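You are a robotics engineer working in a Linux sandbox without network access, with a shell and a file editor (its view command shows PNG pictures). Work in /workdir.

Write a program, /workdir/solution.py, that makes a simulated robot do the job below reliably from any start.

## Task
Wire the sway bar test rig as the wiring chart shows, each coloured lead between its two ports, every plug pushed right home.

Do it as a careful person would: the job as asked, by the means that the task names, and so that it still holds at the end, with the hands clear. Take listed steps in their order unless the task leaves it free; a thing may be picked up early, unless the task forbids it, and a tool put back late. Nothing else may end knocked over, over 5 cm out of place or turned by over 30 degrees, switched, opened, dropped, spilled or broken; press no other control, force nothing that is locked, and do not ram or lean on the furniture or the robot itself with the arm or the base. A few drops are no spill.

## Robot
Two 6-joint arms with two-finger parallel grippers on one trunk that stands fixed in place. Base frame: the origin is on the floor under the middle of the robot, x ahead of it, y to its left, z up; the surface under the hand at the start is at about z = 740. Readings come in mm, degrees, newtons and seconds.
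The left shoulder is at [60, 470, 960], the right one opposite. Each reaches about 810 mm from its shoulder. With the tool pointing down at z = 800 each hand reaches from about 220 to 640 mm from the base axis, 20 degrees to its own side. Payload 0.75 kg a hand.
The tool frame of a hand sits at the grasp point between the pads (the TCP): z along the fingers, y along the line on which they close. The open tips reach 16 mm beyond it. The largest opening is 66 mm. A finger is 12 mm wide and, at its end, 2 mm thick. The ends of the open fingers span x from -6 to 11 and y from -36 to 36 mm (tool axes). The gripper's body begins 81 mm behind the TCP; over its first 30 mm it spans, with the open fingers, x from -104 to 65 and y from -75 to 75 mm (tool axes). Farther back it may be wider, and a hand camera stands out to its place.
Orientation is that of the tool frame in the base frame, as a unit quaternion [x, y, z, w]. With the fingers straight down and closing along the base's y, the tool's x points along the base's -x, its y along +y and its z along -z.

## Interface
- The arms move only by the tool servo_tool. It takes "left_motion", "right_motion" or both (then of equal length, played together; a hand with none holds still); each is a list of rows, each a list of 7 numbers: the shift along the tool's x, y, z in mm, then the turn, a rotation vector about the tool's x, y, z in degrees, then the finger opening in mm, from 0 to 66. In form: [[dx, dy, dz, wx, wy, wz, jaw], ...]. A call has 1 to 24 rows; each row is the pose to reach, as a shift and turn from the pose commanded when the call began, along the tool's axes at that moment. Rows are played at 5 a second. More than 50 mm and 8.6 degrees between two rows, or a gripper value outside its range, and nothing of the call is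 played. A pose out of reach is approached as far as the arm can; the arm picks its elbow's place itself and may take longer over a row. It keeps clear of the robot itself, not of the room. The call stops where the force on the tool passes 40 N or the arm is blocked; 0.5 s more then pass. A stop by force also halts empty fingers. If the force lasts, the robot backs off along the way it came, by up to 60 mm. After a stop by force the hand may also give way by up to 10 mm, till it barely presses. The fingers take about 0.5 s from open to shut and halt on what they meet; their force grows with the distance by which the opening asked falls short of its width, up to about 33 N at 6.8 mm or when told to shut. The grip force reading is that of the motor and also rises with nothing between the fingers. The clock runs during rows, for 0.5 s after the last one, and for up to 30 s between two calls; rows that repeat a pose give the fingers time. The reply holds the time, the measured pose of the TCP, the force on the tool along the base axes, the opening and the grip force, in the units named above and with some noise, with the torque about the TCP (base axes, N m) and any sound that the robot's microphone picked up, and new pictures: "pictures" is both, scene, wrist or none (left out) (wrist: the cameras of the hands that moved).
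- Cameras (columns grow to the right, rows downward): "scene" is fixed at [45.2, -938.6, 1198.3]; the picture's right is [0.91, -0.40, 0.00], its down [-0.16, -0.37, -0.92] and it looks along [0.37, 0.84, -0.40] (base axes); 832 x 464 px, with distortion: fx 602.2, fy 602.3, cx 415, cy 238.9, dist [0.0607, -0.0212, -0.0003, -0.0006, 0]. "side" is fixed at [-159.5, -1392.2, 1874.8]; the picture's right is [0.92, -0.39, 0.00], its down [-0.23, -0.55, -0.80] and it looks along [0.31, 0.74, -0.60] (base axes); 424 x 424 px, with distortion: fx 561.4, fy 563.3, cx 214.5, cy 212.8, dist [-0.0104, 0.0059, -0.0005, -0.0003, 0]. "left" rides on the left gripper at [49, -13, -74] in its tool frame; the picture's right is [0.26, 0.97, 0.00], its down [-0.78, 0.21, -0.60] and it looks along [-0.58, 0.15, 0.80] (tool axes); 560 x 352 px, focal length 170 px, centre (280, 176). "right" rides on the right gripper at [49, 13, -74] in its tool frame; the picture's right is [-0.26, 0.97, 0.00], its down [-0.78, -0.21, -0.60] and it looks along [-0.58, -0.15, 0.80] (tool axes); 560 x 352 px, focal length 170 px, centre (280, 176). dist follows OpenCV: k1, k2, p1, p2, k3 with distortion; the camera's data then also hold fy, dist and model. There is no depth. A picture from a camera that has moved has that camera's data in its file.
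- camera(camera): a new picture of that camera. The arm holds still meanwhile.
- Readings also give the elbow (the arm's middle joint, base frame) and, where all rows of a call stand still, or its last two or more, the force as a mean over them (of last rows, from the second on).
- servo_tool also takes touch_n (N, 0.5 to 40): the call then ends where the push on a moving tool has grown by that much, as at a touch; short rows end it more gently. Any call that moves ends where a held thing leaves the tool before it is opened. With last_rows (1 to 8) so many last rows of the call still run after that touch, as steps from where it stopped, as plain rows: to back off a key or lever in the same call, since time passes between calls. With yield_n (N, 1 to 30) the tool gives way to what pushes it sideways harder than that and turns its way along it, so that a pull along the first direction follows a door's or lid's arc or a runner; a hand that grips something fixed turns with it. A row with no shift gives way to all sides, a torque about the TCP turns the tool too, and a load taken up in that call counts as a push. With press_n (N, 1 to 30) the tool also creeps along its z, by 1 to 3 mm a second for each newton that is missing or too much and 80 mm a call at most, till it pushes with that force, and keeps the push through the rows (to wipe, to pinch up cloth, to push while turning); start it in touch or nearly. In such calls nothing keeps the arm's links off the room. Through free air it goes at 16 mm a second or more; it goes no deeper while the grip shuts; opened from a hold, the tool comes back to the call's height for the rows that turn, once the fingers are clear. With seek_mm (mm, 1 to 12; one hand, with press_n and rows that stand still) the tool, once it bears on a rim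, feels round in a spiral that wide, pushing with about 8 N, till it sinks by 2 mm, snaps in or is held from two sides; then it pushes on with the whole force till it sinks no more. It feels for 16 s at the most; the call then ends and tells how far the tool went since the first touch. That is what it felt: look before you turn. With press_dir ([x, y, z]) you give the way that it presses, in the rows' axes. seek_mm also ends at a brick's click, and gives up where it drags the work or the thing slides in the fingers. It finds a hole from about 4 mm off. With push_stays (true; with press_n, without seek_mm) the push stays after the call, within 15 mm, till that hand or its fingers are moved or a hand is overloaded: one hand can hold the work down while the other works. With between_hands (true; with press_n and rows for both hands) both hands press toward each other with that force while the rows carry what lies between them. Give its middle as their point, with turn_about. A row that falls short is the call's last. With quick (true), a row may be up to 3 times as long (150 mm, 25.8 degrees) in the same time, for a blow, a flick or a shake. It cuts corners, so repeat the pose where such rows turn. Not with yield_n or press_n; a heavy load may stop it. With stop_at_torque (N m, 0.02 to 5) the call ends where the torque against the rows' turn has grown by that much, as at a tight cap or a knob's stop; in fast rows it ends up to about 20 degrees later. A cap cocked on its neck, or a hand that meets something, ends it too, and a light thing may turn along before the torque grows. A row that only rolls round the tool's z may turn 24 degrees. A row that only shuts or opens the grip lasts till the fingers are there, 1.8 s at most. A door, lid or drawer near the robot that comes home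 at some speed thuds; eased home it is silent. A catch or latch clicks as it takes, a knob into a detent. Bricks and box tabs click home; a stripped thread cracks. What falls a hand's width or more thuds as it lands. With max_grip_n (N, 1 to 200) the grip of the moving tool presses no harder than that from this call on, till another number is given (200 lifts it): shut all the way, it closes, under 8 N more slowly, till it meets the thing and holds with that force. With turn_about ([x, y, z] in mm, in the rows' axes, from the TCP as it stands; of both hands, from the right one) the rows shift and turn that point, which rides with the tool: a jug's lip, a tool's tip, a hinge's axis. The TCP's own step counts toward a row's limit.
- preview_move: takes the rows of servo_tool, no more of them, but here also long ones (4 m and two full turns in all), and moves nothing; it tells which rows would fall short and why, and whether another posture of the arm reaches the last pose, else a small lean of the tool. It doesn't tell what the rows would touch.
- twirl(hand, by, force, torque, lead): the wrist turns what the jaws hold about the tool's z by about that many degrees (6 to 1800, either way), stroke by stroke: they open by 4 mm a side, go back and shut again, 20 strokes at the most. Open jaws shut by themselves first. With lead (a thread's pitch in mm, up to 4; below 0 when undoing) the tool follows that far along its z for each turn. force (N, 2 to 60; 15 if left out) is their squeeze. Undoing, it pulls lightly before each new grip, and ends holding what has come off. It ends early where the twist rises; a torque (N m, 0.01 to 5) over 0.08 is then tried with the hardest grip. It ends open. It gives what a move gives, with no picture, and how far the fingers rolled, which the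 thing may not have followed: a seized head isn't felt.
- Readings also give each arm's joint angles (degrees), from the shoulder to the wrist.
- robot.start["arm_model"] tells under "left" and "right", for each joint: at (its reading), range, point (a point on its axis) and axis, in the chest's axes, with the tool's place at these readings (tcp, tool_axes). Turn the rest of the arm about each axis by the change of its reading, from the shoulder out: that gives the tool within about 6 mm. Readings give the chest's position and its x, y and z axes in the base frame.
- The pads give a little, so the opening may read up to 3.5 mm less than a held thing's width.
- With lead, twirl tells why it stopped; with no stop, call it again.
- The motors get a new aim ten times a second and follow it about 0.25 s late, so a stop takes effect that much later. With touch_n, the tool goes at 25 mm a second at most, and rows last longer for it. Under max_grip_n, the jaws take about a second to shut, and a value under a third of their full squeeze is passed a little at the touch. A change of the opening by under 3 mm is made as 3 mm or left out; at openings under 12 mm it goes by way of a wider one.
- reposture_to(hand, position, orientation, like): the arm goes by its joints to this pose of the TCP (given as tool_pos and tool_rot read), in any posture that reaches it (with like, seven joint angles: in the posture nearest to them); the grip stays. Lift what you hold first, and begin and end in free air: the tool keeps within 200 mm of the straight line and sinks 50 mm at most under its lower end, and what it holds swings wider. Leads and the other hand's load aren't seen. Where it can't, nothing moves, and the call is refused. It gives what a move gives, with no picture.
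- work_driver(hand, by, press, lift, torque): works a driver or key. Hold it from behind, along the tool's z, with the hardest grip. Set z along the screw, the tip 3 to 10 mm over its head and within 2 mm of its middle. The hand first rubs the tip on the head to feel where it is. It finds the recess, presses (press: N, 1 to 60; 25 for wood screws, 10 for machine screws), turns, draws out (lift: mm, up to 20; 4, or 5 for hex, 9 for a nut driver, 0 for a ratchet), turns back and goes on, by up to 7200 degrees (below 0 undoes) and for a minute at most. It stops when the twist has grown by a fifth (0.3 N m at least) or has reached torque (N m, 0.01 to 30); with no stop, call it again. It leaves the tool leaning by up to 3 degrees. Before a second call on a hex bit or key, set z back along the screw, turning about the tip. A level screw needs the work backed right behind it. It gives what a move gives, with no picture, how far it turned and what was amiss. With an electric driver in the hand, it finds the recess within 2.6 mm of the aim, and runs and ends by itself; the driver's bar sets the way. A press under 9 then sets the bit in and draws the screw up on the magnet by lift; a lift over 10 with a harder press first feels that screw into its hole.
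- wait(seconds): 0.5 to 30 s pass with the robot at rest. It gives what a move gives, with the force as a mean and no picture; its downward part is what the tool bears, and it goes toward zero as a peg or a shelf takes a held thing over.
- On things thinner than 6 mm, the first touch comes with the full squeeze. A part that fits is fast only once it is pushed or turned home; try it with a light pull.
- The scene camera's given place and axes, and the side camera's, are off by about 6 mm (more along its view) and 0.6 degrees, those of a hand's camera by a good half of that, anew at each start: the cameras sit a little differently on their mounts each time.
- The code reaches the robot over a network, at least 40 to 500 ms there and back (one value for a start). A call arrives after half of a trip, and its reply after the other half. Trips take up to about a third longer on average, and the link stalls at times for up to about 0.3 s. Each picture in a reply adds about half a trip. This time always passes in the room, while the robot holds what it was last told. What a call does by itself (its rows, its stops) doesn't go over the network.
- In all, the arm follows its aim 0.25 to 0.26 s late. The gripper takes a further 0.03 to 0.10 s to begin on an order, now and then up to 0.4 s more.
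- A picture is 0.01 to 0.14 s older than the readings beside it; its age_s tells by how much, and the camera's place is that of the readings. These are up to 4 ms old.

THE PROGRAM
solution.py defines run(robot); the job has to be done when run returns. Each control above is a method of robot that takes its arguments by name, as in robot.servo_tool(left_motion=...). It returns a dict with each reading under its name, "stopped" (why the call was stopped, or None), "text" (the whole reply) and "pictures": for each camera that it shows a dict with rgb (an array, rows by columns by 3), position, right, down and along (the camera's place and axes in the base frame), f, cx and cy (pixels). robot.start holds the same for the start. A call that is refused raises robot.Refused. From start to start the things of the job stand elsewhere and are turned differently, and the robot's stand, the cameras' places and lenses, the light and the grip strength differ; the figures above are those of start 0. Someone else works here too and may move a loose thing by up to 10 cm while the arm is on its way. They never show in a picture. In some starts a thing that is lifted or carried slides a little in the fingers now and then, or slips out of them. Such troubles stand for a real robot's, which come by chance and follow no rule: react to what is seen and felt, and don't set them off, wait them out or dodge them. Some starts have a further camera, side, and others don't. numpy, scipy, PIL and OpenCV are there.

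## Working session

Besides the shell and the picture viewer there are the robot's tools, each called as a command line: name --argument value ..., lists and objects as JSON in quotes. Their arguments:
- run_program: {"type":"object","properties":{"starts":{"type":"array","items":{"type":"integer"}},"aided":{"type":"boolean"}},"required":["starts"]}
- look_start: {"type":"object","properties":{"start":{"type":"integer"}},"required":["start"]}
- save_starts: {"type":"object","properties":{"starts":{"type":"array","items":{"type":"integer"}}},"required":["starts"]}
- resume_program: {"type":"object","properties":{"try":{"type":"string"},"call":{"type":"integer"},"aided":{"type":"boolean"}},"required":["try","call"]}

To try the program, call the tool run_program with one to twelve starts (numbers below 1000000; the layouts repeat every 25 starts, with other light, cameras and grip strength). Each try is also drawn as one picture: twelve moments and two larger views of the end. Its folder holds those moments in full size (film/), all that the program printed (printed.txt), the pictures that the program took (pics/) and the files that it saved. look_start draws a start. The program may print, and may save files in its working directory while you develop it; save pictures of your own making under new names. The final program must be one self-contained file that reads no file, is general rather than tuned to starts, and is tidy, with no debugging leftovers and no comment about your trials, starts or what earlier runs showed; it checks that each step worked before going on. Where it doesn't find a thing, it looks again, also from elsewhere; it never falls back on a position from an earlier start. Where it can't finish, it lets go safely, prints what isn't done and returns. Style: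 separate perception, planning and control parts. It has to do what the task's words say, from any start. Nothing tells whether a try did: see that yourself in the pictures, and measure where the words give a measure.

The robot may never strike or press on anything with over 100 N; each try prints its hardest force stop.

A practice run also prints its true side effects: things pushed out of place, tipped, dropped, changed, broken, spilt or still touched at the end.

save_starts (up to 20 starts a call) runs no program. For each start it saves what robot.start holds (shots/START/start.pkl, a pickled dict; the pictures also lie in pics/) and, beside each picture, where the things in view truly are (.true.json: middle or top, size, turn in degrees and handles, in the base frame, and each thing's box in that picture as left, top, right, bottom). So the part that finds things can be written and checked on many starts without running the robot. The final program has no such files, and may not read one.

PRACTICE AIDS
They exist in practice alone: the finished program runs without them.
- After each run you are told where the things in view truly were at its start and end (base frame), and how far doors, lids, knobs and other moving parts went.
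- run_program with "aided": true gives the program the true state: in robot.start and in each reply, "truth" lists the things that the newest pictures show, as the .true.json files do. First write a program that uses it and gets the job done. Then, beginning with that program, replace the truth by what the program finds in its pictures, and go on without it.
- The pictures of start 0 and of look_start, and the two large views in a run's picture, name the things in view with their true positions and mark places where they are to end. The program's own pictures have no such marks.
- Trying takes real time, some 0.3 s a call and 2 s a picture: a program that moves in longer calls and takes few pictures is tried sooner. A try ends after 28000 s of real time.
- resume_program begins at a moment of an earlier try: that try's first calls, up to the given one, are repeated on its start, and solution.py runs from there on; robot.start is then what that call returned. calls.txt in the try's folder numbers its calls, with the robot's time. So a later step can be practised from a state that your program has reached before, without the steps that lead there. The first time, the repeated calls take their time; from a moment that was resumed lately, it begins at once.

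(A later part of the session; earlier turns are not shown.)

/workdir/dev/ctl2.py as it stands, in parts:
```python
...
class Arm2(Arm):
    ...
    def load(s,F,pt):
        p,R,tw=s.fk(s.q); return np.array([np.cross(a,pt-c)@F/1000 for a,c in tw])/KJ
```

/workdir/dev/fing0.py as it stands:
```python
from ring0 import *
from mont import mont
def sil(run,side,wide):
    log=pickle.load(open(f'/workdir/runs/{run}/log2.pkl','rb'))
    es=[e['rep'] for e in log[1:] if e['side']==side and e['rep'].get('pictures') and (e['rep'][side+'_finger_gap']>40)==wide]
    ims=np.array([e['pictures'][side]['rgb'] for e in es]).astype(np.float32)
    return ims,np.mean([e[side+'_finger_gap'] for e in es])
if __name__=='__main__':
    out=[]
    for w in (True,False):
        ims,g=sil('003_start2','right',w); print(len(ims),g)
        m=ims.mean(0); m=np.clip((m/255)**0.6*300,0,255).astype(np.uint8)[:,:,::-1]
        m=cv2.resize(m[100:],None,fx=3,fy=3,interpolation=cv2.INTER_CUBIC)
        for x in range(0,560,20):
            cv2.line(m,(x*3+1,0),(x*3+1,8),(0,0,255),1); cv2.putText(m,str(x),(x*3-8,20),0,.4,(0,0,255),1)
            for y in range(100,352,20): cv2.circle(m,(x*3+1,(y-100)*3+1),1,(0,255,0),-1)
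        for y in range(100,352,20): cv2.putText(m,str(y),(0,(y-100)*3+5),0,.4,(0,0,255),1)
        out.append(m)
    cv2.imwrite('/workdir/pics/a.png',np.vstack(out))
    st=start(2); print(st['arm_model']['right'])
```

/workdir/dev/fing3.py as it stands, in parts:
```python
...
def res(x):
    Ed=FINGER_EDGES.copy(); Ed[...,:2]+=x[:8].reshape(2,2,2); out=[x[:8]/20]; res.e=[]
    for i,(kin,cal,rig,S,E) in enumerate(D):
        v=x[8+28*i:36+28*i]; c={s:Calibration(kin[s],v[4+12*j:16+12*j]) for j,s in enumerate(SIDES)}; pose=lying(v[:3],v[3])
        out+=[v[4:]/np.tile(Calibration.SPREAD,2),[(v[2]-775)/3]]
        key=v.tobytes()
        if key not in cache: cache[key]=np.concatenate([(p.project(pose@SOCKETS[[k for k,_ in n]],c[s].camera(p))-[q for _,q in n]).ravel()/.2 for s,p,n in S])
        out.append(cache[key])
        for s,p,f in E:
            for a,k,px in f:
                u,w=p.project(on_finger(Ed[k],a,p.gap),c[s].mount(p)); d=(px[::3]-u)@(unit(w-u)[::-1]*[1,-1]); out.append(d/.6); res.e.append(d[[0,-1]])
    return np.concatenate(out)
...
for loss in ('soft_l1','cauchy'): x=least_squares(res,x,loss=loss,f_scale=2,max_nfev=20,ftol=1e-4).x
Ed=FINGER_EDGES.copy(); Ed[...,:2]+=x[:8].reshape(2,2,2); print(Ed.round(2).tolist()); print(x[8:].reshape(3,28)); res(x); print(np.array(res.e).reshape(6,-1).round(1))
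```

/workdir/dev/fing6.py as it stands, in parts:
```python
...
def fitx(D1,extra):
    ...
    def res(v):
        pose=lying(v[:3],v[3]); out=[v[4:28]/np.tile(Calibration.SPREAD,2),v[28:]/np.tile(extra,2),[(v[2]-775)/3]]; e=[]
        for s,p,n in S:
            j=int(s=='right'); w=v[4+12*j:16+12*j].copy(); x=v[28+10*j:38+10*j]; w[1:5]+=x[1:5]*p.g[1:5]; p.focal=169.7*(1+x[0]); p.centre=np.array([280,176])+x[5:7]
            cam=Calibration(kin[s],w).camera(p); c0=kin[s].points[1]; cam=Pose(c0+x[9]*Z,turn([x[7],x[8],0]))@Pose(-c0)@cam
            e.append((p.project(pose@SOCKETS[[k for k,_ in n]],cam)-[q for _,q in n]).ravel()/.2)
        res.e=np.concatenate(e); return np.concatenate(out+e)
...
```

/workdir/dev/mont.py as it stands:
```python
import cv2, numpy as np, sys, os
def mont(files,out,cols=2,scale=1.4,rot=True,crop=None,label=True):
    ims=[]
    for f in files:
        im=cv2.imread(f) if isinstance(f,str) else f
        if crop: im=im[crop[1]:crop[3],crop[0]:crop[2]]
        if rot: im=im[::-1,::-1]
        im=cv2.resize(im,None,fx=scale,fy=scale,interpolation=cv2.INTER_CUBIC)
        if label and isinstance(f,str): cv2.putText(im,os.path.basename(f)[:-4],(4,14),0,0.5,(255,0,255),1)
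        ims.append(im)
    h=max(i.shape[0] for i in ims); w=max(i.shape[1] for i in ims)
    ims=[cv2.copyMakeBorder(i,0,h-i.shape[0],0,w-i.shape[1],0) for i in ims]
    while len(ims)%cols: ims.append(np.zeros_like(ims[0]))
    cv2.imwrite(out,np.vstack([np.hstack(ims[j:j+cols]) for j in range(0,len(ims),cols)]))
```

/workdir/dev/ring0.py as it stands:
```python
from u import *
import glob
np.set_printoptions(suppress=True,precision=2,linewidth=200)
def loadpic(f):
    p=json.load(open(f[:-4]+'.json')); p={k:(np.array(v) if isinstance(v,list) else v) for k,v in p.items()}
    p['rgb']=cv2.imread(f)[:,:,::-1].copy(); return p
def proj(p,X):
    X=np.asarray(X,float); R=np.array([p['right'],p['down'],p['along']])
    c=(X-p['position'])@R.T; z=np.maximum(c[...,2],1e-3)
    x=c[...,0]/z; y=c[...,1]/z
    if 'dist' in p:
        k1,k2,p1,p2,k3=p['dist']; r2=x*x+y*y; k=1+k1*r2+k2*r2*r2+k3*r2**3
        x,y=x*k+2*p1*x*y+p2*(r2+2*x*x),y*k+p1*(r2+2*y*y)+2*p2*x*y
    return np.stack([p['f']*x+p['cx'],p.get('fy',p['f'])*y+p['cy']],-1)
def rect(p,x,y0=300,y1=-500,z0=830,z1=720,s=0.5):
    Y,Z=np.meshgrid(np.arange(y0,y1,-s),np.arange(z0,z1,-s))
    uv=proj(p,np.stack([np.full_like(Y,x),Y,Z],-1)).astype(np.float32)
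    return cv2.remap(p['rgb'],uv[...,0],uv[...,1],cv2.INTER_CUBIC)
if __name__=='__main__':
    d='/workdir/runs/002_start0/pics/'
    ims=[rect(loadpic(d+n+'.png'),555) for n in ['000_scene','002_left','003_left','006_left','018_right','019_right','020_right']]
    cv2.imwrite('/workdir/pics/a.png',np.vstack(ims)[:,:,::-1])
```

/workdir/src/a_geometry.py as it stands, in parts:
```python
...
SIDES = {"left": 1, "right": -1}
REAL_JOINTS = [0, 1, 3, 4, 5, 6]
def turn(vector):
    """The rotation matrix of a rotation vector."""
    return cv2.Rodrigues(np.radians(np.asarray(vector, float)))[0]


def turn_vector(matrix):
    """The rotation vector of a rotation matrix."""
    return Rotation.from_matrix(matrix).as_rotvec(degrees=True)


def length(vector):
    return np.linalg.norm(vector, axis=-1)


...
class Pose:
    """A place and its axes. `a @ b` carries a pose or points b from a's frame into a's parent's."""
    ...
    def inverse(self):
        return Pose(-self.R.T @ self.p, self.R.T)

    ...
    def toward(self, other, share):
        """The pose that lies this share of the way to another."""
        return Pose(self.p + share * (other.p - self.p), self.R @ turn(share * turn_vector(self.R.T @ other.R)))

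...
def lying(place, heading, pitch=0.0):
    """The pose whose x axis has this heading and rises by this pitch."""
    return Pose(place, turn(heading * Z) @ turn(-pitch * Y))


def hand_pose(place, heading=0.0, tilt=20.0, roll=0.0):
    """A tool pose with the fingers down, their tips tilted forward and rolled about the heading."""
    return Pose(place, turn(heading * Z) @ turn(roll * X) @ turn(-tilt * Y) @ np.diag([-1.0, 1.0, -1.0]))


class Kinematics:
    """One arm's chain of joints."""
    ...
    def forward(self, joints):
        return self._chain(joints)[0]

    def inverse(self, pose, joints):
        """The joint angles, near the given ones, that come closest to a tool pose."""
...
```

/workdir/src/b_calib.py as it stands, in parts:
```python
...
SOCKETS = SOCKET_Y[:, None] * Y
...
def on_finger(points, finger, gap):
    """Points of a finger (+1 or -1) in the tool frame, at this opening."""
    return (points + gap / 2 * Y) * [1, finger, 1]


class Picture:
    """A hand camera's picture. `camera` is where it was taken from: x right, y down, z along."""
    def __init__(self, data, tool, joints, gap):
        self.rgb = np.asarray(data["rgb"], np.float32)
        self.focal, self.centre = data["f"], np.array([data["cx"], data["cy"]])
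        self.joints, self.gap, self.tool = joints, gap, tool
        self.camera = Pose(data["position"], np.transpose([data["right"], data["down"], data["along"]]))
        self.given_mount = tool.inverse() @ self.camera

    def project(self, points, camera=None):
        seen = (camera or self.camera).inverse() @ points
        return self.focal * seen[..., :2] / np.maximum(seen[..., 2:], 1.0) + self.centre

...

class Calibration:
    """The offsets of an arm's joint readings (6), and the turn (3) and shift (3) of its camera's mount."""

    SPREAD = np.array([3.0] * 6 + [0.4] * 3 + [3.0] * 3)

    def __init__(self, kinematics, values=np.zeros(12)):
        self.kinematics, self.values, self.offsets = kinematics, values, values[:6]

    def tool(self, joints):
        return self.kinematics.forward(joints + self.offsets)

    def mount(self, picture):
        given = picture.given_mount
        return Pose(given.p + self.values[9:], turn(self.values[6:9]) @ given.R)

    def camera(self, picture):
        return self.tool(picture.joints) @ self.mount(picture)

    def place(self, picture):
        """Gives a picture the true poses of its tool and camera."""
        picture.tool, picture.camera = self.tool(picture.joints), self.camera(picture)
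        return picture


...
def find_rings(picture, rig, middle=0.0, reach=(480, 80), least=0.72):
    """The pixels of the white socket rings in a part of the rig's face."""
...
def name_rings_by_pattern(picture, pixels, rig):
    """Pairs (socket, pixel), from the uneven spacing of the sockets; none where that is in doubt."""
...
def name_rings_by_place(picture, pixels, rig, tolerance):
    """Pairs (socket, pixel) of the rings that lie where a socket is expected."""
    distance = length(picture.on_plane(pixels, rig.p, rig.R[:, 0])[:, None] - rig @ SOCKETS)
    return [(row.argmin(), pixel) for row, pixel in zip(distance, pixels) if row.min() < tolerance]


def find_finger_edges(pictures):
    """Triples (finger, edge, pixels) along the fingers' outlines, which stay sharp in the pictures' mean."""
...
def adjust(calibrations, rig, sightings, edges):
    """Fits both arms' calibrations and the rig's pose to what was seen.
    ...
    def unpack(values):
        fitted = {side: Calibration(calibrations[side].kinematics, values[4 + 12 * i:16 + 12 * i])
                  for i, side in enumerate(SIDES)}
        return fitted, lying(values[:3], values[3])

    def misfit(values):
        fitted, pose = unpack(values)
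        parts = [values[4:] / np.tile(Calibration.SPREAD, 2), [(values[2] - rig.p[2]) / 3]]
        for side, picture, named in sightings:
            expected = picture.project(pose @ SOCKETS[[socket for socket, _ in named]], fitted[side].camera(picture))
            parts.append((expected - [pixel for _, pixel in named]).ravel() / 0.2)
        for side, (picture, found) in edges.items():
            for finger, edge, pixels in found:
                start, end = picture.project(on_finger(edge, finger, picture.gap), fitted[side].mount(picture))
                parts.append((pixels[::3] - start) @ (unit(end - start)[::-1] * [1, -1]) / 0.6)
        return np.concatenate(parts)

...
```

```bash
cd /workdir/dev; (sed -e '/^def res/,$d' fing3.py | sed -e 's/^import sys.*/&\n_p=print; print=lambda *a:0/'; echo "print=_p"; sed -n '/^def tw/,$p' fing6.py) > fing7.py; python fing7.py
```

```text
[1e-06, 1e-06, 1e-06, 1e-06, 1e-06, 1e-06, 1e-06, 1e-06, 1e-06, 1e-06]
cost 317.4 [543.51 -95.02 778.33   0.76] [ 2.43 -3.05 -6.53] [ 4.93  1.75 -3.25] []
cost 226.3 [ 537.7  -102.54  775.42   -0.44] [-1.4   0.73  3.03] [ 0.26  0.67 -3.24] []
cost 280.6 [ 542.41 -101.57  774.58   -0.14] [ 4.44 -1.97 -5.39] [0.57 0.56 6.2 ] []
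[0.02, 1e-06, 1e-06, 1e-06, 1e-06, 1e-06, 1e-06, 1e-06, 1e-06, 1e-06]
cost 316.2 [543.66 -95.16 778.44   0.73] [ 2.63 -3.08 -6.94] [ 4.94  1.77 -3.4 ] [0.24 0.06]
cost 223.8 [ 537.83 -102.71  775.5    -0.46] [-1.23  0.66  2.65] [ 0.26  0.68 -3.3 ] [0.26 0.01]
cost 276.8 [ 542.73 -101.75  774.69   -0.17] [ 4.61 -2.09 -5.89] [0.61 0.63 5.94] [0.32 0.13]
[1e-06, 2, 2, 2, 2, 1e-06, 1e-06, 1e-06, 1e-06, 1e-06]
cost 297.1 [543.14 -95.14 776.62   0.67] [ 2.42 -2.68 -5.8 ] [ 5.5   2.07 -2.45] [-0.05  0.    0.33  0.53 -0.06 -0.2   1.44  0.55]
cost 208.1 [ 538.01 -102.91  775.45   -0.46] [-1.59  0.99  2.76] [ 0.07  0.72 -3.07] [-0.21  0.38 -0.45 -0.12  0.15 -0.19 -0.28 -0.07]
cost 227.8 [ 541.47 -100.87  774.59   -0.13] [ 4.02 -2.01 -5.56] [0.72 0.83 6.  ] [ 0.32 -0.32 -0.74  0.04 -0.07 -0.12  1.02  0.87]
[1e-06, 1e-06, 1e-06, 1e-06, 1e-06, 3, 3, 1e-06, 1e-06, 1e-06]
cost 302.5 [543.61 -95.34 778.57   0.73] [ 2.4  -3.52 -6.04] [ 4.96  1.37 -3.07] [-0.19 -0.87 -0.31 -0.77]
cost 215.7 [ 537.72 -102.66  775.18   -0.45] [-1.46  0.26  3.1 ] [ 0.35  0.44 -2.82] [-0.5   0.28 -0.27 -0.8 ]
cost 265.2 [ 542.87 -101.95  774.58   -0.19] [ 4.21 -2.86 -4.91] [0.52 0.63 6.4 ] [-0.41 -0.92 -0.11 -0.61]
[1e-06, 1e-06, 1e-06, 1e-06, 1e-06, 1e-06, 1e-06, 1, 1, 3]
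cost 277.9 [542.36 -94.99 775.19   0.83] [ 1.83 -2.81 -7.13] [ 4.86  1.5  -3.68] [-0.69 -0.09  1.13 -0.03  0.3  -1.34]
cost 214.4 [ 538.24 -102.13  775.01   -0.35] [-1.62  0.54  2.48] [ 0.23  0.56 -2.45] [-0.1   0.15 -0.32  0.03 -0.14  0.31]
cost 211.8 [ 541.96 -102.24  774.6    -0.26] [ 4.17 -1.35 -4.81] [0.06 0.68 4.51] [-0.32 -0.69  0.48  0.07  0.24 -0.07]
```

```bash
cd /workdir/dev; sed -i 's/np.array(\[data\["cx"\], data\["cy"\]\])/np.array([data["cx"], data["cy"]]) - 0.5/' ../src/b_calib.py; sed -i 's/np.array(\[280,176\])/np.array([279.5,175.5])/; s/^for extra in .*/for extra in ([e]*10,[e]*7+[1,1,e],[e]*7+[1,1,3],[e]+[1]*4+[e]*2+[1,1,3],[.02]+[1]*4+[3]*2+[1,1,3]):/' fing7.py; python fing7.py
```

```text
[1e-06, 1e-06, 1e-06, 1e-06, 1e-06, 1e-06, 1e-06, 1e-06, 1e-06, 1e-06]
cost 310.2 [543.43 -95.47 778.45   0.7 ] [ 2.38 -3.85 -6.3 ] [ 5.13  1.09 -3.09] []
cost 218.8 [ 537.59 -102.92  775.46   -0.49] [-1.38  0.01  3.35] [ 0.44  0.07 -3.02] []
cost 268.7 [ 542.58 -102.    774.33   -0.2 ] [ 4.26 -2.78 -5.02] [0.71 0.09 6.46] []
[1e-06, 1e-06, 1e-06, 1e-06, 1e-06, 1e-06, 1e-06, 1, 1, 1e-06]
cost 278.1 [542.07 -95.97 775.29   0.72] [ 1.89 -3.74 -6.93] [ 5.14  0.8  -3.38] [-0.65 -0.15 -0.06  0.47]
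cost 202.9 [ 538.09 -102.49  775.08   -0.39] [-1.59 -0.28  2.74] [ 0.52 -0.07 -2.15] [-0.08  0.24 -0.01 -0.16]
cost 207.8 [ 542.01 -102.82  774.64   -0.33] [ 4.14 -2.27 -4.42] [0.26 0.2  4.64] [-0.23 -0.67  0.04  0.27]
[1e-06, 1e-06, 1e-06, 1e-06, 1e-06, 1e-06, 1e-06, 1, 1, 3]
cost 278.0 [542.21 -95.47 775.27   0.78] [ 1.89 -3.73 -6.93] [ 5.14  0.8  -3.38] [-0.65 -0.01  1.11 -0.06  0.31 -1.41]
cost 202.9 [ 538.06 -102.64  775.07   -0.41] [-1.59 -0.28  2.74] [ 0.52 -0.07 -2.15] [-0.08  0.19 -0.44 -0.01 -0.12  0.36]
cost 207.8 [ 541.97 -102.74  774.67   -0.32] [ 4.14 -2.27 -4.42] [0.26 0.2  4.64] [-0.23 -0.63  0.35  0.04  0.26 -0.02]
[1e-06, 1, 1, 1, 1, 1e-06, 1e-06, 1, 1, 3]
cost 240.7 [543.35 -97.35 774.63   0.54] [ 2.55 -2.97 -4.55] [ 5.29  1.02 -2.89] [-0.49  0.45  2.23  0.72 -0.79 -0.78  1.3   0.09 -0.14  1.09  0.5   0.01  0.36 -0.89]
cost 195.3 [ 538.34 -102.94  774.94   -0.45] [-1.64  0.12  3.03] [ 0.5   0.02 -2.01] [-0.19  0.34 -0.19 -0.01 -0.06  0.07 -0.3   0.05 -0.01  0.41  0.19  0.04 -0.12  0.36]
cost 191.1 [ 542.29 -103.09  774.53   -0.36] [ 4.33 -2.17 -3.75] [0.13 0.31 5.13] [-0.07  0.01  0.65  0.28 -0.27 -0.79  0.5   0.13 -0.1   0.91  0.91  0.11  0.25 -0.03]
[0.02, 1, 1, 1, 1, 3, 3, 1, 1, 3]
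cost 232.0 [543.61 -97.11 774.49   0.57] [ 2.17 -3.27 -4.98] [ 5.48  1.31 -2.44] [-0.07 -0.46  0.31  1.89  0.63 -0.53  0.64 -0.93 -0.93  1.41  0.04  0.01 -0.05  1.56  0.49  0.12 -0.66 -0.    0.31 -0.84]
cost 186.8 [ 538.2  -102.55  774.94   -0.39] [-1.75  0.48  1.76] [ 0.55  0.24 -1.51] [ 0.22 -0.08  0.18 -0.64 -0.15  0.2   0.91 -0.15  0.11 -0.3  -0.12 -0.01  0.07  0.63  0.21  0.15 -0.52  0.01 -0.15  0.36]
cost 183.1 [ 542.66 -102.57  774.47   -0.32] [ 4.21 -2.31 -3.96] [0.3  0.85 4.88] [-0.03 -0.06 -0.03  0.47  0.17 -0.29  0.29 -0.27 -0.8   0.56  0.24  0.05 -0.05  1.2   0.76  0.29 -0.1   0.12  0.19 -0.03]
```

```bash
cd /workdir/src && python - <<'E'
s=open('b_calib.py').read()
old=s[s.index('class Calibration:'):s.index('    def mount(self')]
new='''class Calibration:
    """An arm's joint offsets (6), the turn (3) and shift (3) of its camera's mount, and the lean of its stand (2)."""

    SPREAD = np.array([3.0] * 6 + [0.4] * 3 + [3.0] * 3 + [0.4] * 2)

    def __init__(self, kinematics, values=0 * SPREAD):
        self.kinematics, self.values = kinematics, values
        shoulder = kinematics.points[1]
        self.stand = Pose(shoulder, turn([*values[12:], 0])) @ Pose(-shoulder)

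    def tool(self, joints):
        """Where the tool truly is at these joint readings."""
        return self.stand @ self.kinematics.forward(joints + self.values[:6])

    def joints(self, tool, near):
        """The joint readings at which the tool truly is at this pose."""
        return self.kinematics.inverse(self.stand.inverse() @ tool, near + self.values[:6]) - self.values[:6]

'''
s=s.replace(old,new).replace('self.values[9:], turn','self.values[9:12], turn')
s=s.replace('''        fitted = {side: Calibration(calibrations[side].kinematics, values[4 + 12 * i:16 + 12 * i])
                  for i, side in enumerate(SIDES)}''','''        fitted = {side: Calibration(calibrations[side].kinematics, part)
                  for side, part in zip(SIDES, np.split(values[4:], 2))}''').replace('[(values[2] - rig.p[2]) / 3]','[(values[2] - rig.p[2]) / 2]')
open('b_calib.py','w').write(s)
s=open('/workdir/dev/fing3.py').read()
s=s.replace('8+28*i:36+28*i','8+32*i:40+32*i').replace('4+12*j:16+12*j','4+14*j:18+14*j').replace('reshape(3,28)','reshape(3,32)').replace('(v[2]-775)/3','(v[2]-775)/.3')
open('/workdir/dev/fing3.py','w').write(s)
E
cd ../dev; python fing3.py | tail -14
```

```text
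[ 541.76 -102.76  774.04] -0.3229685933386913 [ 1.24  1.41 -0.78 -2.85 -1.09  2.66 -0.08  0.29  0.04  4.17 -2.26 -4.43 -0.22 -0.6 ] [-0.06 -0.18 -0.07 -0.75 -0.    2.11 -0.03  0.01  0.02  0.26  0.2   4.66  0.04  0.34]
[[[-4.8, 1.1, 10.0], [-26.75, 7.3, -50.0]], [[8.97, 4.73, 11.0], [17.79, 23.02, -32.0]]]
[[ 541.58  -95.48  775.01    0.67    0.69    1.13   -0.52   -3.74    1.29    0.37   -0.34   -0.02   -0.52    2.51   -2.82   -5.69   -0.57   -0.27    2.07   -0.26   -0.06   -3.83   -1.91   -1.07
     0.09   -0.25    0.14    5.71    1.39   -2.83   -0.02    0.43]
 [ 538.02 -102.77  775.     -0.39    1.53    0.35   -0.31   -3.15   -0.86    4.77   -0.04    0.17   -0.39   -1.79   -0.31    2.86   -0.2     0.14   -0.03    0.1     0.28   -0.83    0.58   -2.04
    -0.18   -0.23   -0.04   -0.07   -0.71   -2.89    0.03   -0.11]
 [ 541.95 -102.96  774.99   -0.37    1.3     1.53   -0.81   -2.83   -1.1     2.1    -0.07    0.32   -0.51    3.69   -2.24   -4.36   -0.3    -0.78   -0.07   -0.15   -0.09   -0.75    0.02    1.6
    -0.01    0.03    0.55   -0.2     0.64    3.88    0.07    0.3 ]]
[[ 0.3  0.5  0.3  0.1 -0.4 -0.9  0.  -0.9 -0.4 -0.9 -0.6 -0.9  0.2 -2.2]
 [ 0.  -0.1  0.1 -0.1  0.5  0.4  0.3  0.2 -0.3 -0.1 -0.3 -0.5  0.1 -0.2]
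 [ 0.4  0.3 -0.5 -0.4 -0.1 -0.2  0.4  0.7 -0.2 -0.3  0.1  0.3 -0.  -0.9]
 [-0.8 -0.   0.1 -0.5 -0.3 -0.5 -0.   0.   0.6  1.3  1.   1.3  0.3  0.6]
 [ 0.2 -0.3  0.5  0.7 -0.5 -0.6 -0.5  0.2 -0.2 -0.2 -0.2 -0.4  0.2  0.9]
 [ 0.2 -0.2  0.3  0.3  0.6  0.4 -0.  -0.4 -0.3 -0.5  0.5  0.1 -0.1 -0.2]]
```

```bash
cd /workdir/src && sed -i 's/^FINGER_EDGES = .*/FINGER_EDGES = np.array([[[-4.8, 1.1, 10], [-26.7, 7.3, -50]], [[9.0, 4.7, 11], [17.8, 23.0, -32]]])/' b_calib.py && cat > e_arm.py <<'E'
# ======================================================================================
# Control
# ======================================================================================

OPEN = 66.0
JOINT_STIFFNESS = np.array([1.45, 5.5, 4.1, 1.27, 2.4, 0.25])  # N m for each degree
LEAST_JOINT_STEP = np.array([0.02, 0.02, 0.02, 0.15, 0.05, 0.15])


class Setback(Exception):
    """A step did not work out; the job looks again and goes on from what it finds."""


class Arm:
    """Moves one tool to true poses, in spite of its soft joints and their friction."""

    def __init__(self, robot, side):
        start = robot.start
        self.robot, self.side, self.sign = robot, side, SIDES[side]
        chest = Pose(start["chest position"], np.transpose(start["chest axes"]))
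        self.kinematics = Kinematics(start["arm_model"][side], chest)
        self.calibration = Calibration(self.kinematics)
        # How far each joint's command has to lead it, going down (first row) and going up.
        self.lead = np.array([[-0.15, -1.1, -0.45, -0.2, -0.3, -0.2], [0.15, 0.35, 0.45, 0.2, 0.1, 0.2]])
        self._read(start)
        self.command, self.jaw = self.reading, OPEN

    def _read(self, reply):
        side = self.side
        self.reading = Pose(reply[side + "_tool_pos"], Rotation.from_quat(reply[side + "_tool_rot"]).as_matrix())
        self.joints = self.kinematics.inverse(self.reading, np.array(reply[side + "_joint angles"])[REAL_JOINTS])
        self.gap = reply[side + "_finger_gap"]
        self.force = np.array(reply[side + "_ft_force"])

    @property
    def tool(self):
        return self.calibration.tool(self.joints)

    def _play(self, commands, stride=40.0, hold=0):
        """Leads the commanded pose through the given ones. Tells whether it got through unstopped."""
        path = [self.command]
        for goal in commands:
            last = path[-1]
            count = int(max(length(goal.p - last.p) / stride, length(turn_vector(last.R.T @ goal.R)) / 7)) + 1
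            path += [last.toward(goal, (i + 1) / count) for i in range(count)]
        path = path[1:] + path[-1:] * hold
        self.snapped = False
        for first in range(0, len(path), 24):
            part = path[first:first + 24]
            rows = [[*local.p, *turn_vector(local.R), self.jaw] for local in map(self.command.inverse().__matmul__, part)]
            reply = self.robot.servo_tool(**{self.side + "_motion": np.array(rows).tolist()})
            self._read(reply)
            self.snapped |= "snap" in reply["text"]
            self.command = self.reading if reply["stopped"] else part[-1]
            if reply["stopped"]:
                return False
        return True

    def _aim(self, goal, start):
        """The joint command that makes the joints go from `start` to `goal` and stay there."""
        return goal + self.lead[(goal > start).astype(int), range(6)]

    def travel(self, *poses, stride=40.0):
        """Goes through some poses in free air."""
        commands, joints = [], self.joints
        for pose in poses:
            joints, start = self.calibration.joints(pose, joints), joints
            commands.append(self.kinematics.forward(self._aim(joints, start)))
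        if not self._play(commands, stride, hold=1):
            raise Setback("the arm was stopped on its way")

    def step(self, pose, learn=True):
        """Makes a short, exact move, and learns from it how much lead the joints need here."""
        goal = self.calibration.joints(pose, self.joints)
        moving = abs(goal - self.joints) > LEAST_JOINT_STEP
        which = (goal > self.joints).astype(int), np.arange(6)
        command = np.where(moving, self._aim(goal, self.joints), self.kinematics.inverse(self.command, self.joints))
        if not self._play([self.kinematics.forward(command)], stride=15):
            raise Setback("the arm met something")
        if learn:
            self.lead[which] += 0.7 * moving * np.clip(command - self.joints - self.lead[which], -0.6, 0.6)

    def set_jaw(self, opening):
        self.jaw = opening
        self._play([self.command], hold=2)

    def look(self):
        reply = self.robot.camera(camera=self.side)
        if self.side + "_tool_pos" in reply:
            self._read(reply)
        return self.calibration.place(Picture(reply["pictures"][self.side], self.reading, self.joints, self.gap))


E
cat > dbg.py <<'E'


# ---- dev only
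import pickle as _pickle, time as _time
np.set_printoptions(suppress=True, precision=1, linewidth=200)
class _Spy:
    def __init__(s, robot): s.r = robot; s.start = robot.start; s.Refused = robot.Refused; s.log = [('start', {}, s.strip(robot.start))]
    def strip(s, rep): return dict(rep, pictures={k: {a: b for a, b in v.items() if a != 'rgb'} for k, v in (rep.get('pictures') or {}).items()})
    def __getattr__(s, name):
        def f(**kw):
            rep = getattr(s.r, name)(**kw); s.log.append((name, kw, s.strip(rep))); return rep
        return f
_run = run
def run(robot):
    spy = _Spy(robot); globals()['SPY'] = spy; t = _time.time()
    try: _run(spy)
    finally:
        _pickle.dump(spy.log, open('log.pkl', 'wb')); print('calls', len(spy.log), 'clock', spy.log[-1][2].get('clock'), 'real', round(_time.time() - t))
E
cat > x_collect.py <<'E'
def calibrate(arms):
    rig = lying((550, -80, 775), 0)
    pictures = {side: [] for side in SIDES}
    for side, arm in arms.items():
        s = arm.sign
        arm.travel(hand_pose((330, 380 * s, 980)))
    def fit(tolerance, edges):
        nonlocal rig
        sightings = []
        for side in SIDES:
            for picture in pictures[side]:
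                rings = find_rings(arms[side].calibration.place(picture), rig)
                named = name_rings_by_place(picture, rings, rig, tolerance) if tolerance else name_rings_by_pattern(picture, rings, rig)
                print(side, len(rings), len(named), end='; ')
                if named: sightings.append((side, picture, named))
        fitted, rig = adjust({side: arm.calibration for side, arm in arms.items()}, rig, sightings, edges)
        print(); print(rig.p, rig.heading)
        for side in SIDES: arms[side].calibration = fitted[side]; print(fitted[side].values.round(2).tolist())
    for side, arm in arms.items():
        s = arm.sign
        for x, y, z, heading, tilt in ((370, 240, 900, -15, 30), (380, 140, 880, -5, 35), (360, 50, 870, 0, 28)):
            arm.travel(hand_pose((x, y * s, z), heading * s, tilt)); pictures[side].append(arm.look())
        arm.travel(hand_pose((330, 380 * s, 980)))
    fit(0, {})
    for side, arm in arms.items():
        s = arm.sign; outer = (rig @ SOCKETS[0 if s > 0 else 11])[1]
        for share, back, z, heading, tilt, roll in ((1.0, 100, 820, -20, 32, 0), (0.9, 130, 800, 5, 18, 0), (0.7, 80, 870, -5, 38, 10), (0.6, 110, 840, 15, 12, 0), (0.45, 70, 795, 0, 20, 0),
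                                                    (0.3, 95, 825, -15, 25, -25), (0.1, 85, 810, 8, 25, -20), (0.0, 130, 800, -10, 30, 0)):
            arm.travel(hand_pose((rig.p[0] - back, 30 * s + share * (outer - 30 * s), z), heading * s, tilt, roll * s)); pictures[side].append(arm.look())
        arm.travel(hand_pose((350, 30 * s, 900)), hand_pose((330, 380 * s, 980)))
    edges = {side: (pictures[side][0], find_finger_edges(pictures[side])) for side in SIDES}
    fit(12, edges); fit(3, edges)
    return rig

def run(robot):
    arms = {side: Arm(robot, side) for side in SIDES}
    rig = calibrate(arms)
    _pickle.dump((rig.p, rig.heading, {s: a.calibration.values for s, a in arms.items()}), open('cal.pkl', 'wb'))
    for side, ys in (('left', (170,)), ('right', (-380, -120))):
        arm = arms[side]
        for y in ys:
            for x in (380, 475):
                arm.travel(hand_pose((x, y, 860), 0, 0)); arm.look()
        if side == 'right':
            for x, y, z, tilt in ((480, -130, 1040, 55), (540, -130, 1030, 60), (450, -130, 950, 30)):
                arm.travel(hand_pose((x, y, z), 0, tilt)); arm.look()
        arm.travel(hand_pose((330, 380 * arm.sign, 980)))
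E
cat a_geometry.py b_calib.py e_arm.py x_collect.py dbg.py > ../solution.py; cd ..; python -c "import solution"
```

```text
(no output)
```

run_program --starts '[3]'

```text
start 3: the program ran to its end; ended at 85 s after 70 calls; force stops 0; side effects: none; picture: runs/010_start3/film.png
truly, at the start (base frame, mm): red test lead middle [360.0, 5.0, 743.0]; red plug middle [465.0, 86.0, 747.0], turned -65.0 degrees; red plug middle [489.0, 35.0, 747.0], turned -65.0 degrees; yellow test lead middle [368.0, 304.0, 743.0]; yellow plug middle [501.0, 293.0, 747.0], turned -107.0 degrees; yellow plug middle [485.0, 239.0, 747.0], turned -107.0 degrees; black test lead middle [359.0, -123.0, 744.0]; black plug middle [487.0, -160.0, 747.0], turned -118.0 degrees; black plug middle [459.0, -209.0, 747.0], turned -118.0 degrees; white test lead middle [331.0, -90.0, 743.0]; white plug middle [452.0, -38.0, 747.0], turned -78.0 degrees; white plug middle [464.0, -90.0, 747.0], turned -80.0 degrees; blue test lead middle [371.0, -357.0, 744.0]; blue plug middle [494.0, -408.0, 747.0], turned -121.0 degrees; blue plug middle [462.0, -454.0, 747.0], turned -127.0 degrees; green test lead middle [365.0, -371.0, 745.0]
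truly, at the end (base frame, mm): red test lead middle [360.0, 5.0, 743.0]; red plug middle [465.0, 86.0, 747.0], turned -65.0 degrees; red plug middle [489.0, 35.0, 747.0], turned -65.0 degrees; yellow test lead middle [368.0, 304.0, 743.0]; yellow plug middle [501.0, 293.0, 747.0], turned -107.0 degrees; yellow plug middle [485.0, 239.0, 747.0], turned -107.0 degrees; black test lead middle [359.0, -123.0, 744.0]; black plug middle [487.0, -160.0, 747.0], turned -118.0 degrees; black plug middle [459.0, -209.0, 747.0], turned -118.0 degrees; white test lead middle [331.0, -90.0, 743.0]; white plug middle [452.0, -38.0, 747.0], turned -78.0 degrees; white plug middle [464.0, -90.0, 747.0], turned -80.0 degrees; blue test lead middle [371.0, -357.0, 744.0]; blue plug middle [494.0, -408.0, 747.0], turned -121.0 degrees; blue plug middle [462.0, -454.0, 747.0], turned -127.0 degrees; green test lead middle [365.0, -371.0, 745.0]
left 7 7; left 8 8; left 7 7; right 6 6; right 11 11; right 6 6; 
[543.8 -97.  775.4] 0.26644878266120214
[-0.54, 0.14, -0.01, 0.97, -0.57, 1.13, 0.09, 0.1, -0.02, -0.73, 0.01, 1.32, -0.01, 0.07]
[0.81, 0.52, -0.21, -2.95, -0.32, -0.86, 0.13, 0.11, -0.01, 1.13, -0.28, -0.63, -0.02, 0.07]
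left 7 7; left 8 8; left 7 7; left 2 2; left 2 2; left 6 6; left 4 4; left 2 2; left 9 9; left 5 5; left 4 4; right 6 6; right 11 11; right 6 6; right 2 2; right 2 2; right 7 7; right 5 5; right 2 2; right 5 5; right 7 7; right 4 4; 
[ 540.4 -103.   774.5] -0.18662340253608103
[-0.14, 0.35, -0.17, 1.03, -0.66, 0.66, -0.1, 0.51, -0.31, -1.68, -1.79, 2.55, -0.23, -0.05]
[0.71, 0.26, 0.28, -2.69, -0.19, -0.39, -0.14, 0.47, -0.11, 2.35, -1.46, -2.5, -0.23, -0.3]
left 7 7; left 8 8; left 7 7; left 2 2; left 2 2; left 6 6; left 4 4; left 2 2; left 9 9; left 5 5; left 4 4; right 6 6; right 11 11; right 6 6; right 2 2; right 2 2; right 7 7; right 5 5; right 2 2; right 5 5; right 7 7; right 4 4; 
[ 540.2 -103.   773.9] -0.18836337795969135
[-0.14, 0.36, -0.17, 1.03, -0.66, 0.66, -0.1, 0.52, -0.32, -1.68, -1.8, 2.54, -0.23, 0.02]
[0.71, 0.25, 0.28, -2.69, -0.19, -0.39, -0.14, 0.47, -0.11, 2.34, -1.47, -2.48, -0.24, -0.23]
calls 71 clock 84.7 real 68
```

```bash
cd /workdir/dev; ls ../runs/010_start3/pics/*.png | tail -32 | xargs -n1 basename | tr '\n' ' '; python -c "
from mont import mont
import glob
f=sorted(glob.glob('/workdir/runs/010_start3/pics/*.png'))
mont(f[-9:]+f[-13:-10],'/workdir/pics/a.png',cols=3,scale=1.15)
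"
```

```text
000_side.png 005_left.png 007_left.png 009_left.png 013_right.png 015_right.png 017_right.png 022_left.png 024_left.png 026_left.png 029_left.png 031_left.png 033_left.png 036_left.png 038_left.png 042_right.png 044_right.png 047_right.png 049_right.png 051_right.png 054_right.png 056_right.png 058_right.png 063_left.png 065_left.png 069_right.png 071_right.png 073_right.png 076_right.png 078_right.png 080_right.png 083_right.png 
```

View /workdir/pics/a.png

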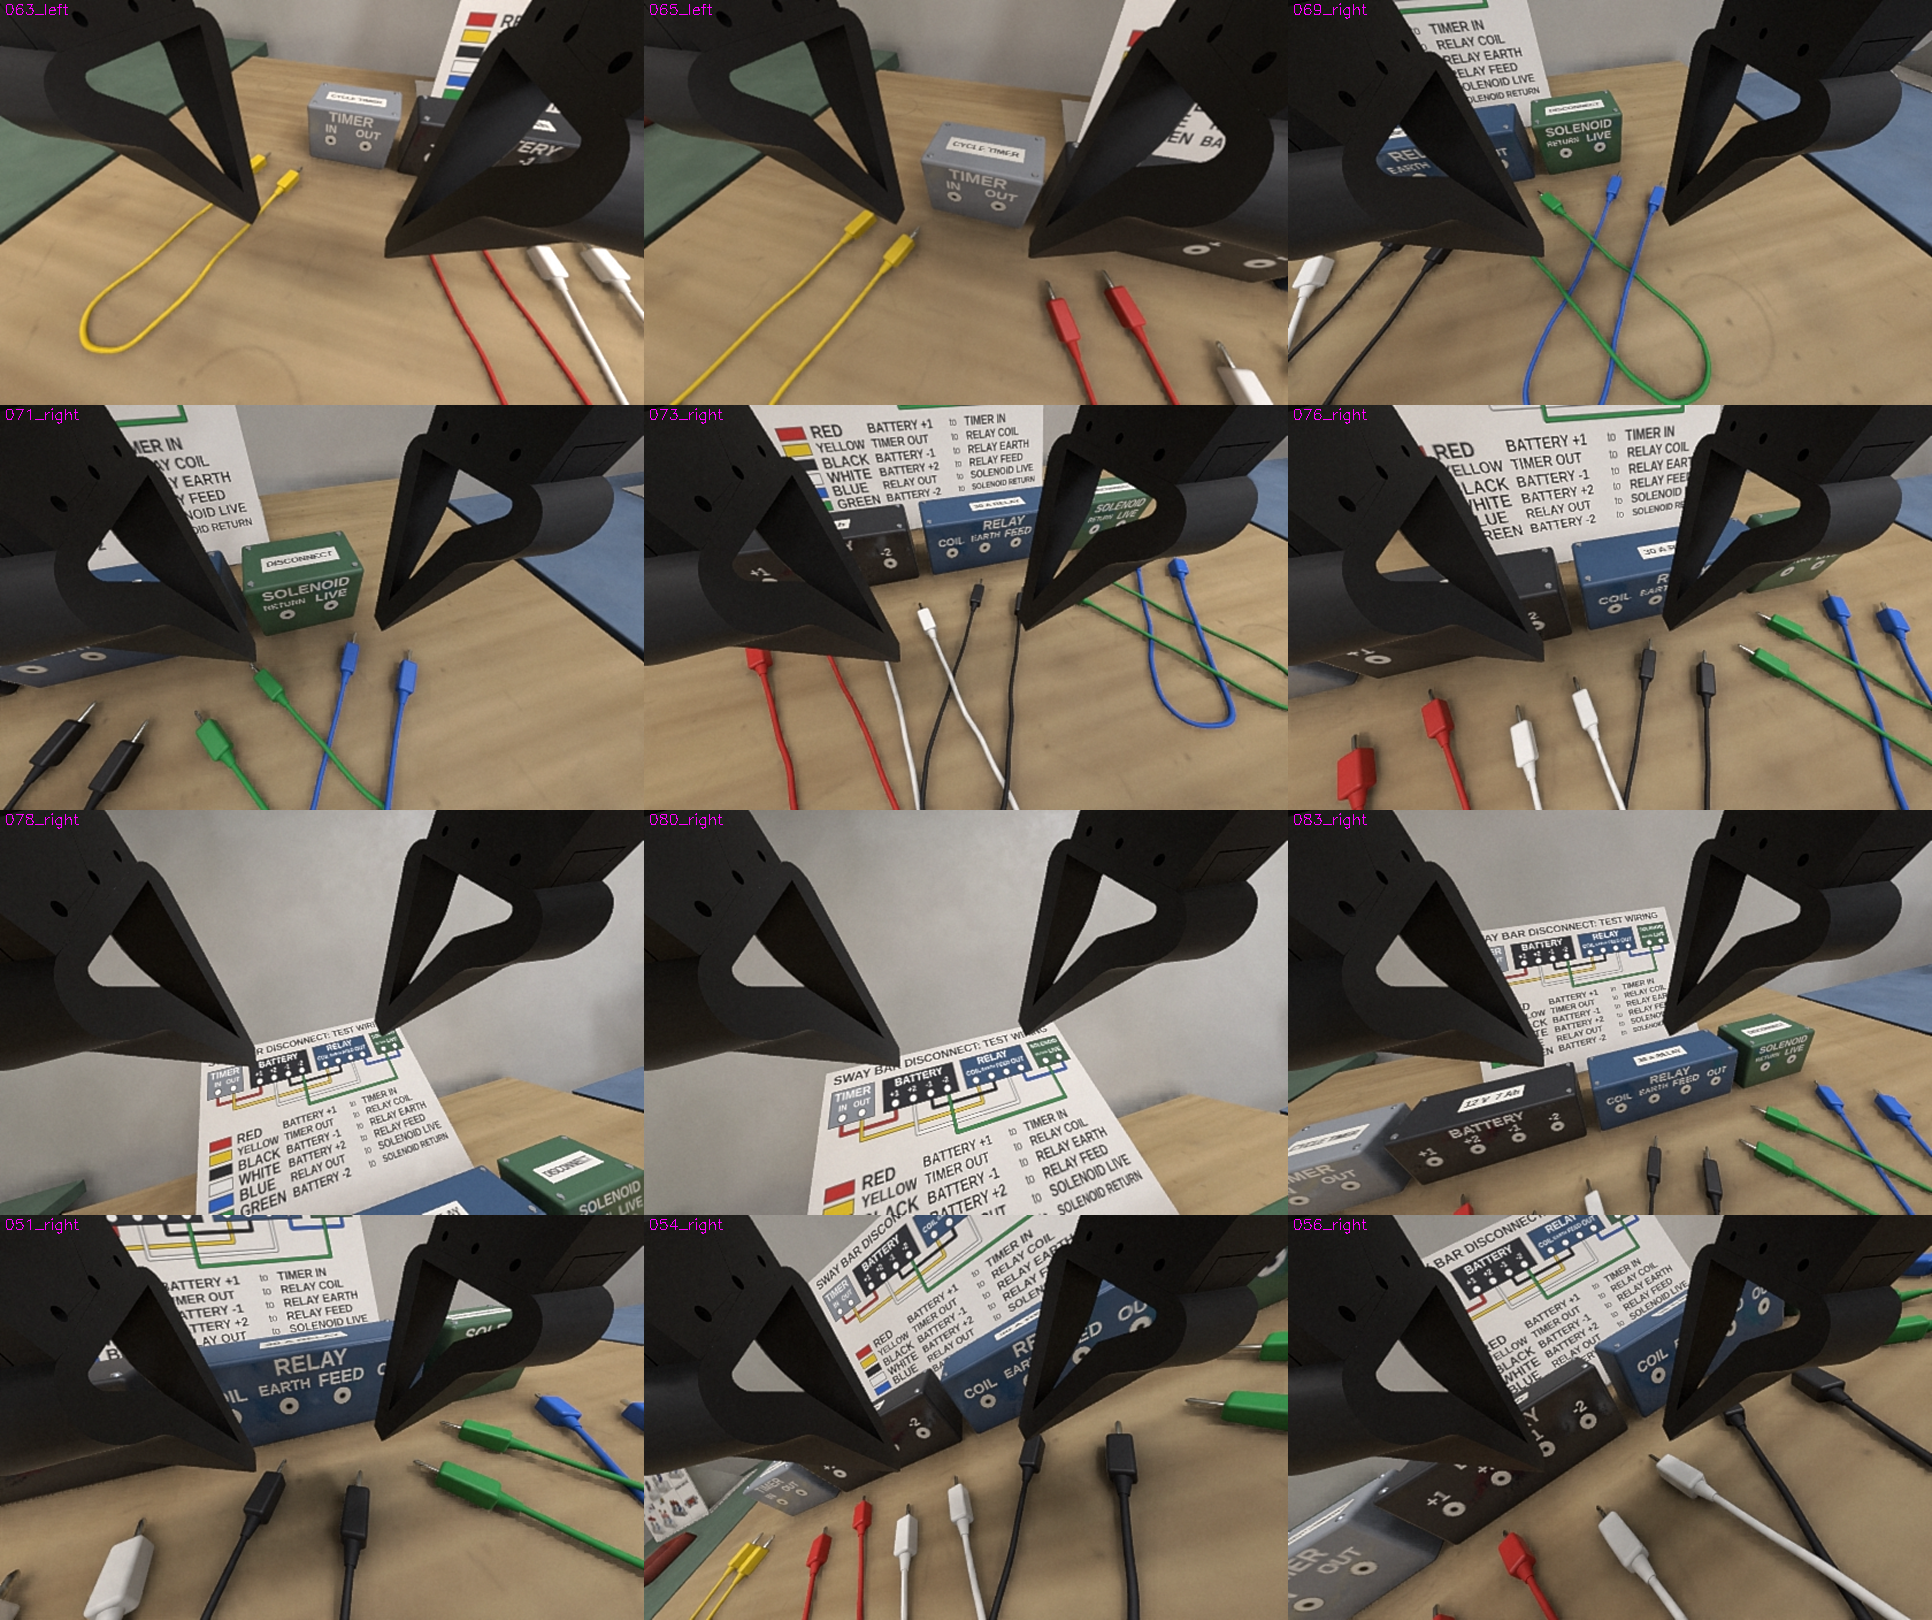

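```bash
cd /workdir/dev; cat > lib.py <<'E'
import pickle,glob,json,time,sys,os
exec(''.join(open(f).read() for f in sorted(glob.glob('/workdir/src/[a-f]_*.py'))),globals())
from mont import mont
np.set_printoptions(suppress=True,precision=2,linewidth=200)
def loadrun(run):
    d=glob.glob(f'/workdir/runs/{run}*')[0]; log=pickle.load(open(d+'/log.pkl','rb')); st=log[0][2]
    files=[f for f in sorted(glob.glob(d+'/pics/*.png')) if '/000_' not in f]
    kin={s:Kinematics(st['arm_model'][s],Pose(st['chest position'])) for s in SIDES}
    p,h,v=pickle.load(open(d+'/cal.pkl','rb'))[:3]; cal={s:Calibration(kin[s],v[s]) for s in SIDES}; P=[]
    for i,(name,kw,r) in enumerate(log[1:]):
        for s,data in r['pictures'].items():
            f=files.pop(0); assert s in f
            tool=Pose(r[s+'_tool_pos'],Rotation.from_quat(r[s+'_tool_rot']).as_matrix())
            q=kin[s].inverse(tool,np.array(r[s+'_joint angles'])[REAL_JOINTS])
            pic=cal[s].place(Picture(dict(data,rgb=cv2.imread(f)[:,:,::-1]),tool,q,r[s+'_finger_gap'])); pic.side=s; pic.file=f; pic.call=i+1; P.append(pic)
    return P,lying(p,h),cal,log
def bgr(p): return np.ascontiguousarray(np.clip(p.rgb if hasattr(p,'rgb') else p,0,255)[:,:,::-1].astype(np.uint8))
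E
cat > fing8.py <<'E'
from lib import *
from fing0 import sil
B=np.array([[-3,.5,16],[-3,2.5,16],[8,.5,16],[8,2.7,16],[-28,7.5,-54],[20,5,-39],[18.5,26,-38],[-20,26,-40]])
U=np.array([[18.5,26,-38],[20,5,-39],[24,6,-44],[24,28,-44],[26.5,7,-51],[26.5,30,-51],[24,7,-58],[24,31,-58],[-28,7.5,-54],[-25,30,-54],[-22,8,-81],[19,8,-81],[22,50,-81],[-22,50,-81]])
P,rig,cal,log=loadrun('010')
ims=[]
for p in (P[3],P[-9-4]):
    im=cv2.resize(bgr(np.sqrt(p.rgb/255)*255),None,fx=3,fy=3)
    for f in (1,-1):
        for H in (B,U):
            cv2.polylines(im,[cv2.convexHull(((p.project(p.tool@on_finger(H,f,p.gap))+.5)*3).astype(np.int32))],True,(0,0,255),1)
    ims.append(im[300:])
mont(ims,'/workdir/pics/a.png',1,1,False)
E
python fing8.py
```

```text
Traceback (most recent call last):
  File "/workdir/dev/fing8.py", line 5, in <module>
    P,rig,cal,log=loadrun('010')
                  ~~~~~~~^^^^^^^
  File "/workdir/dev/lib.py", line 13, in loadrun
    tool=Pose(r[s+'_tool_pos'],Rotation.from_quat(r[s+'_tool_rot']).as_matrix())
              ~^^^^^^^^^^^^^^^
KeyError: 'left_tool_pos'
```

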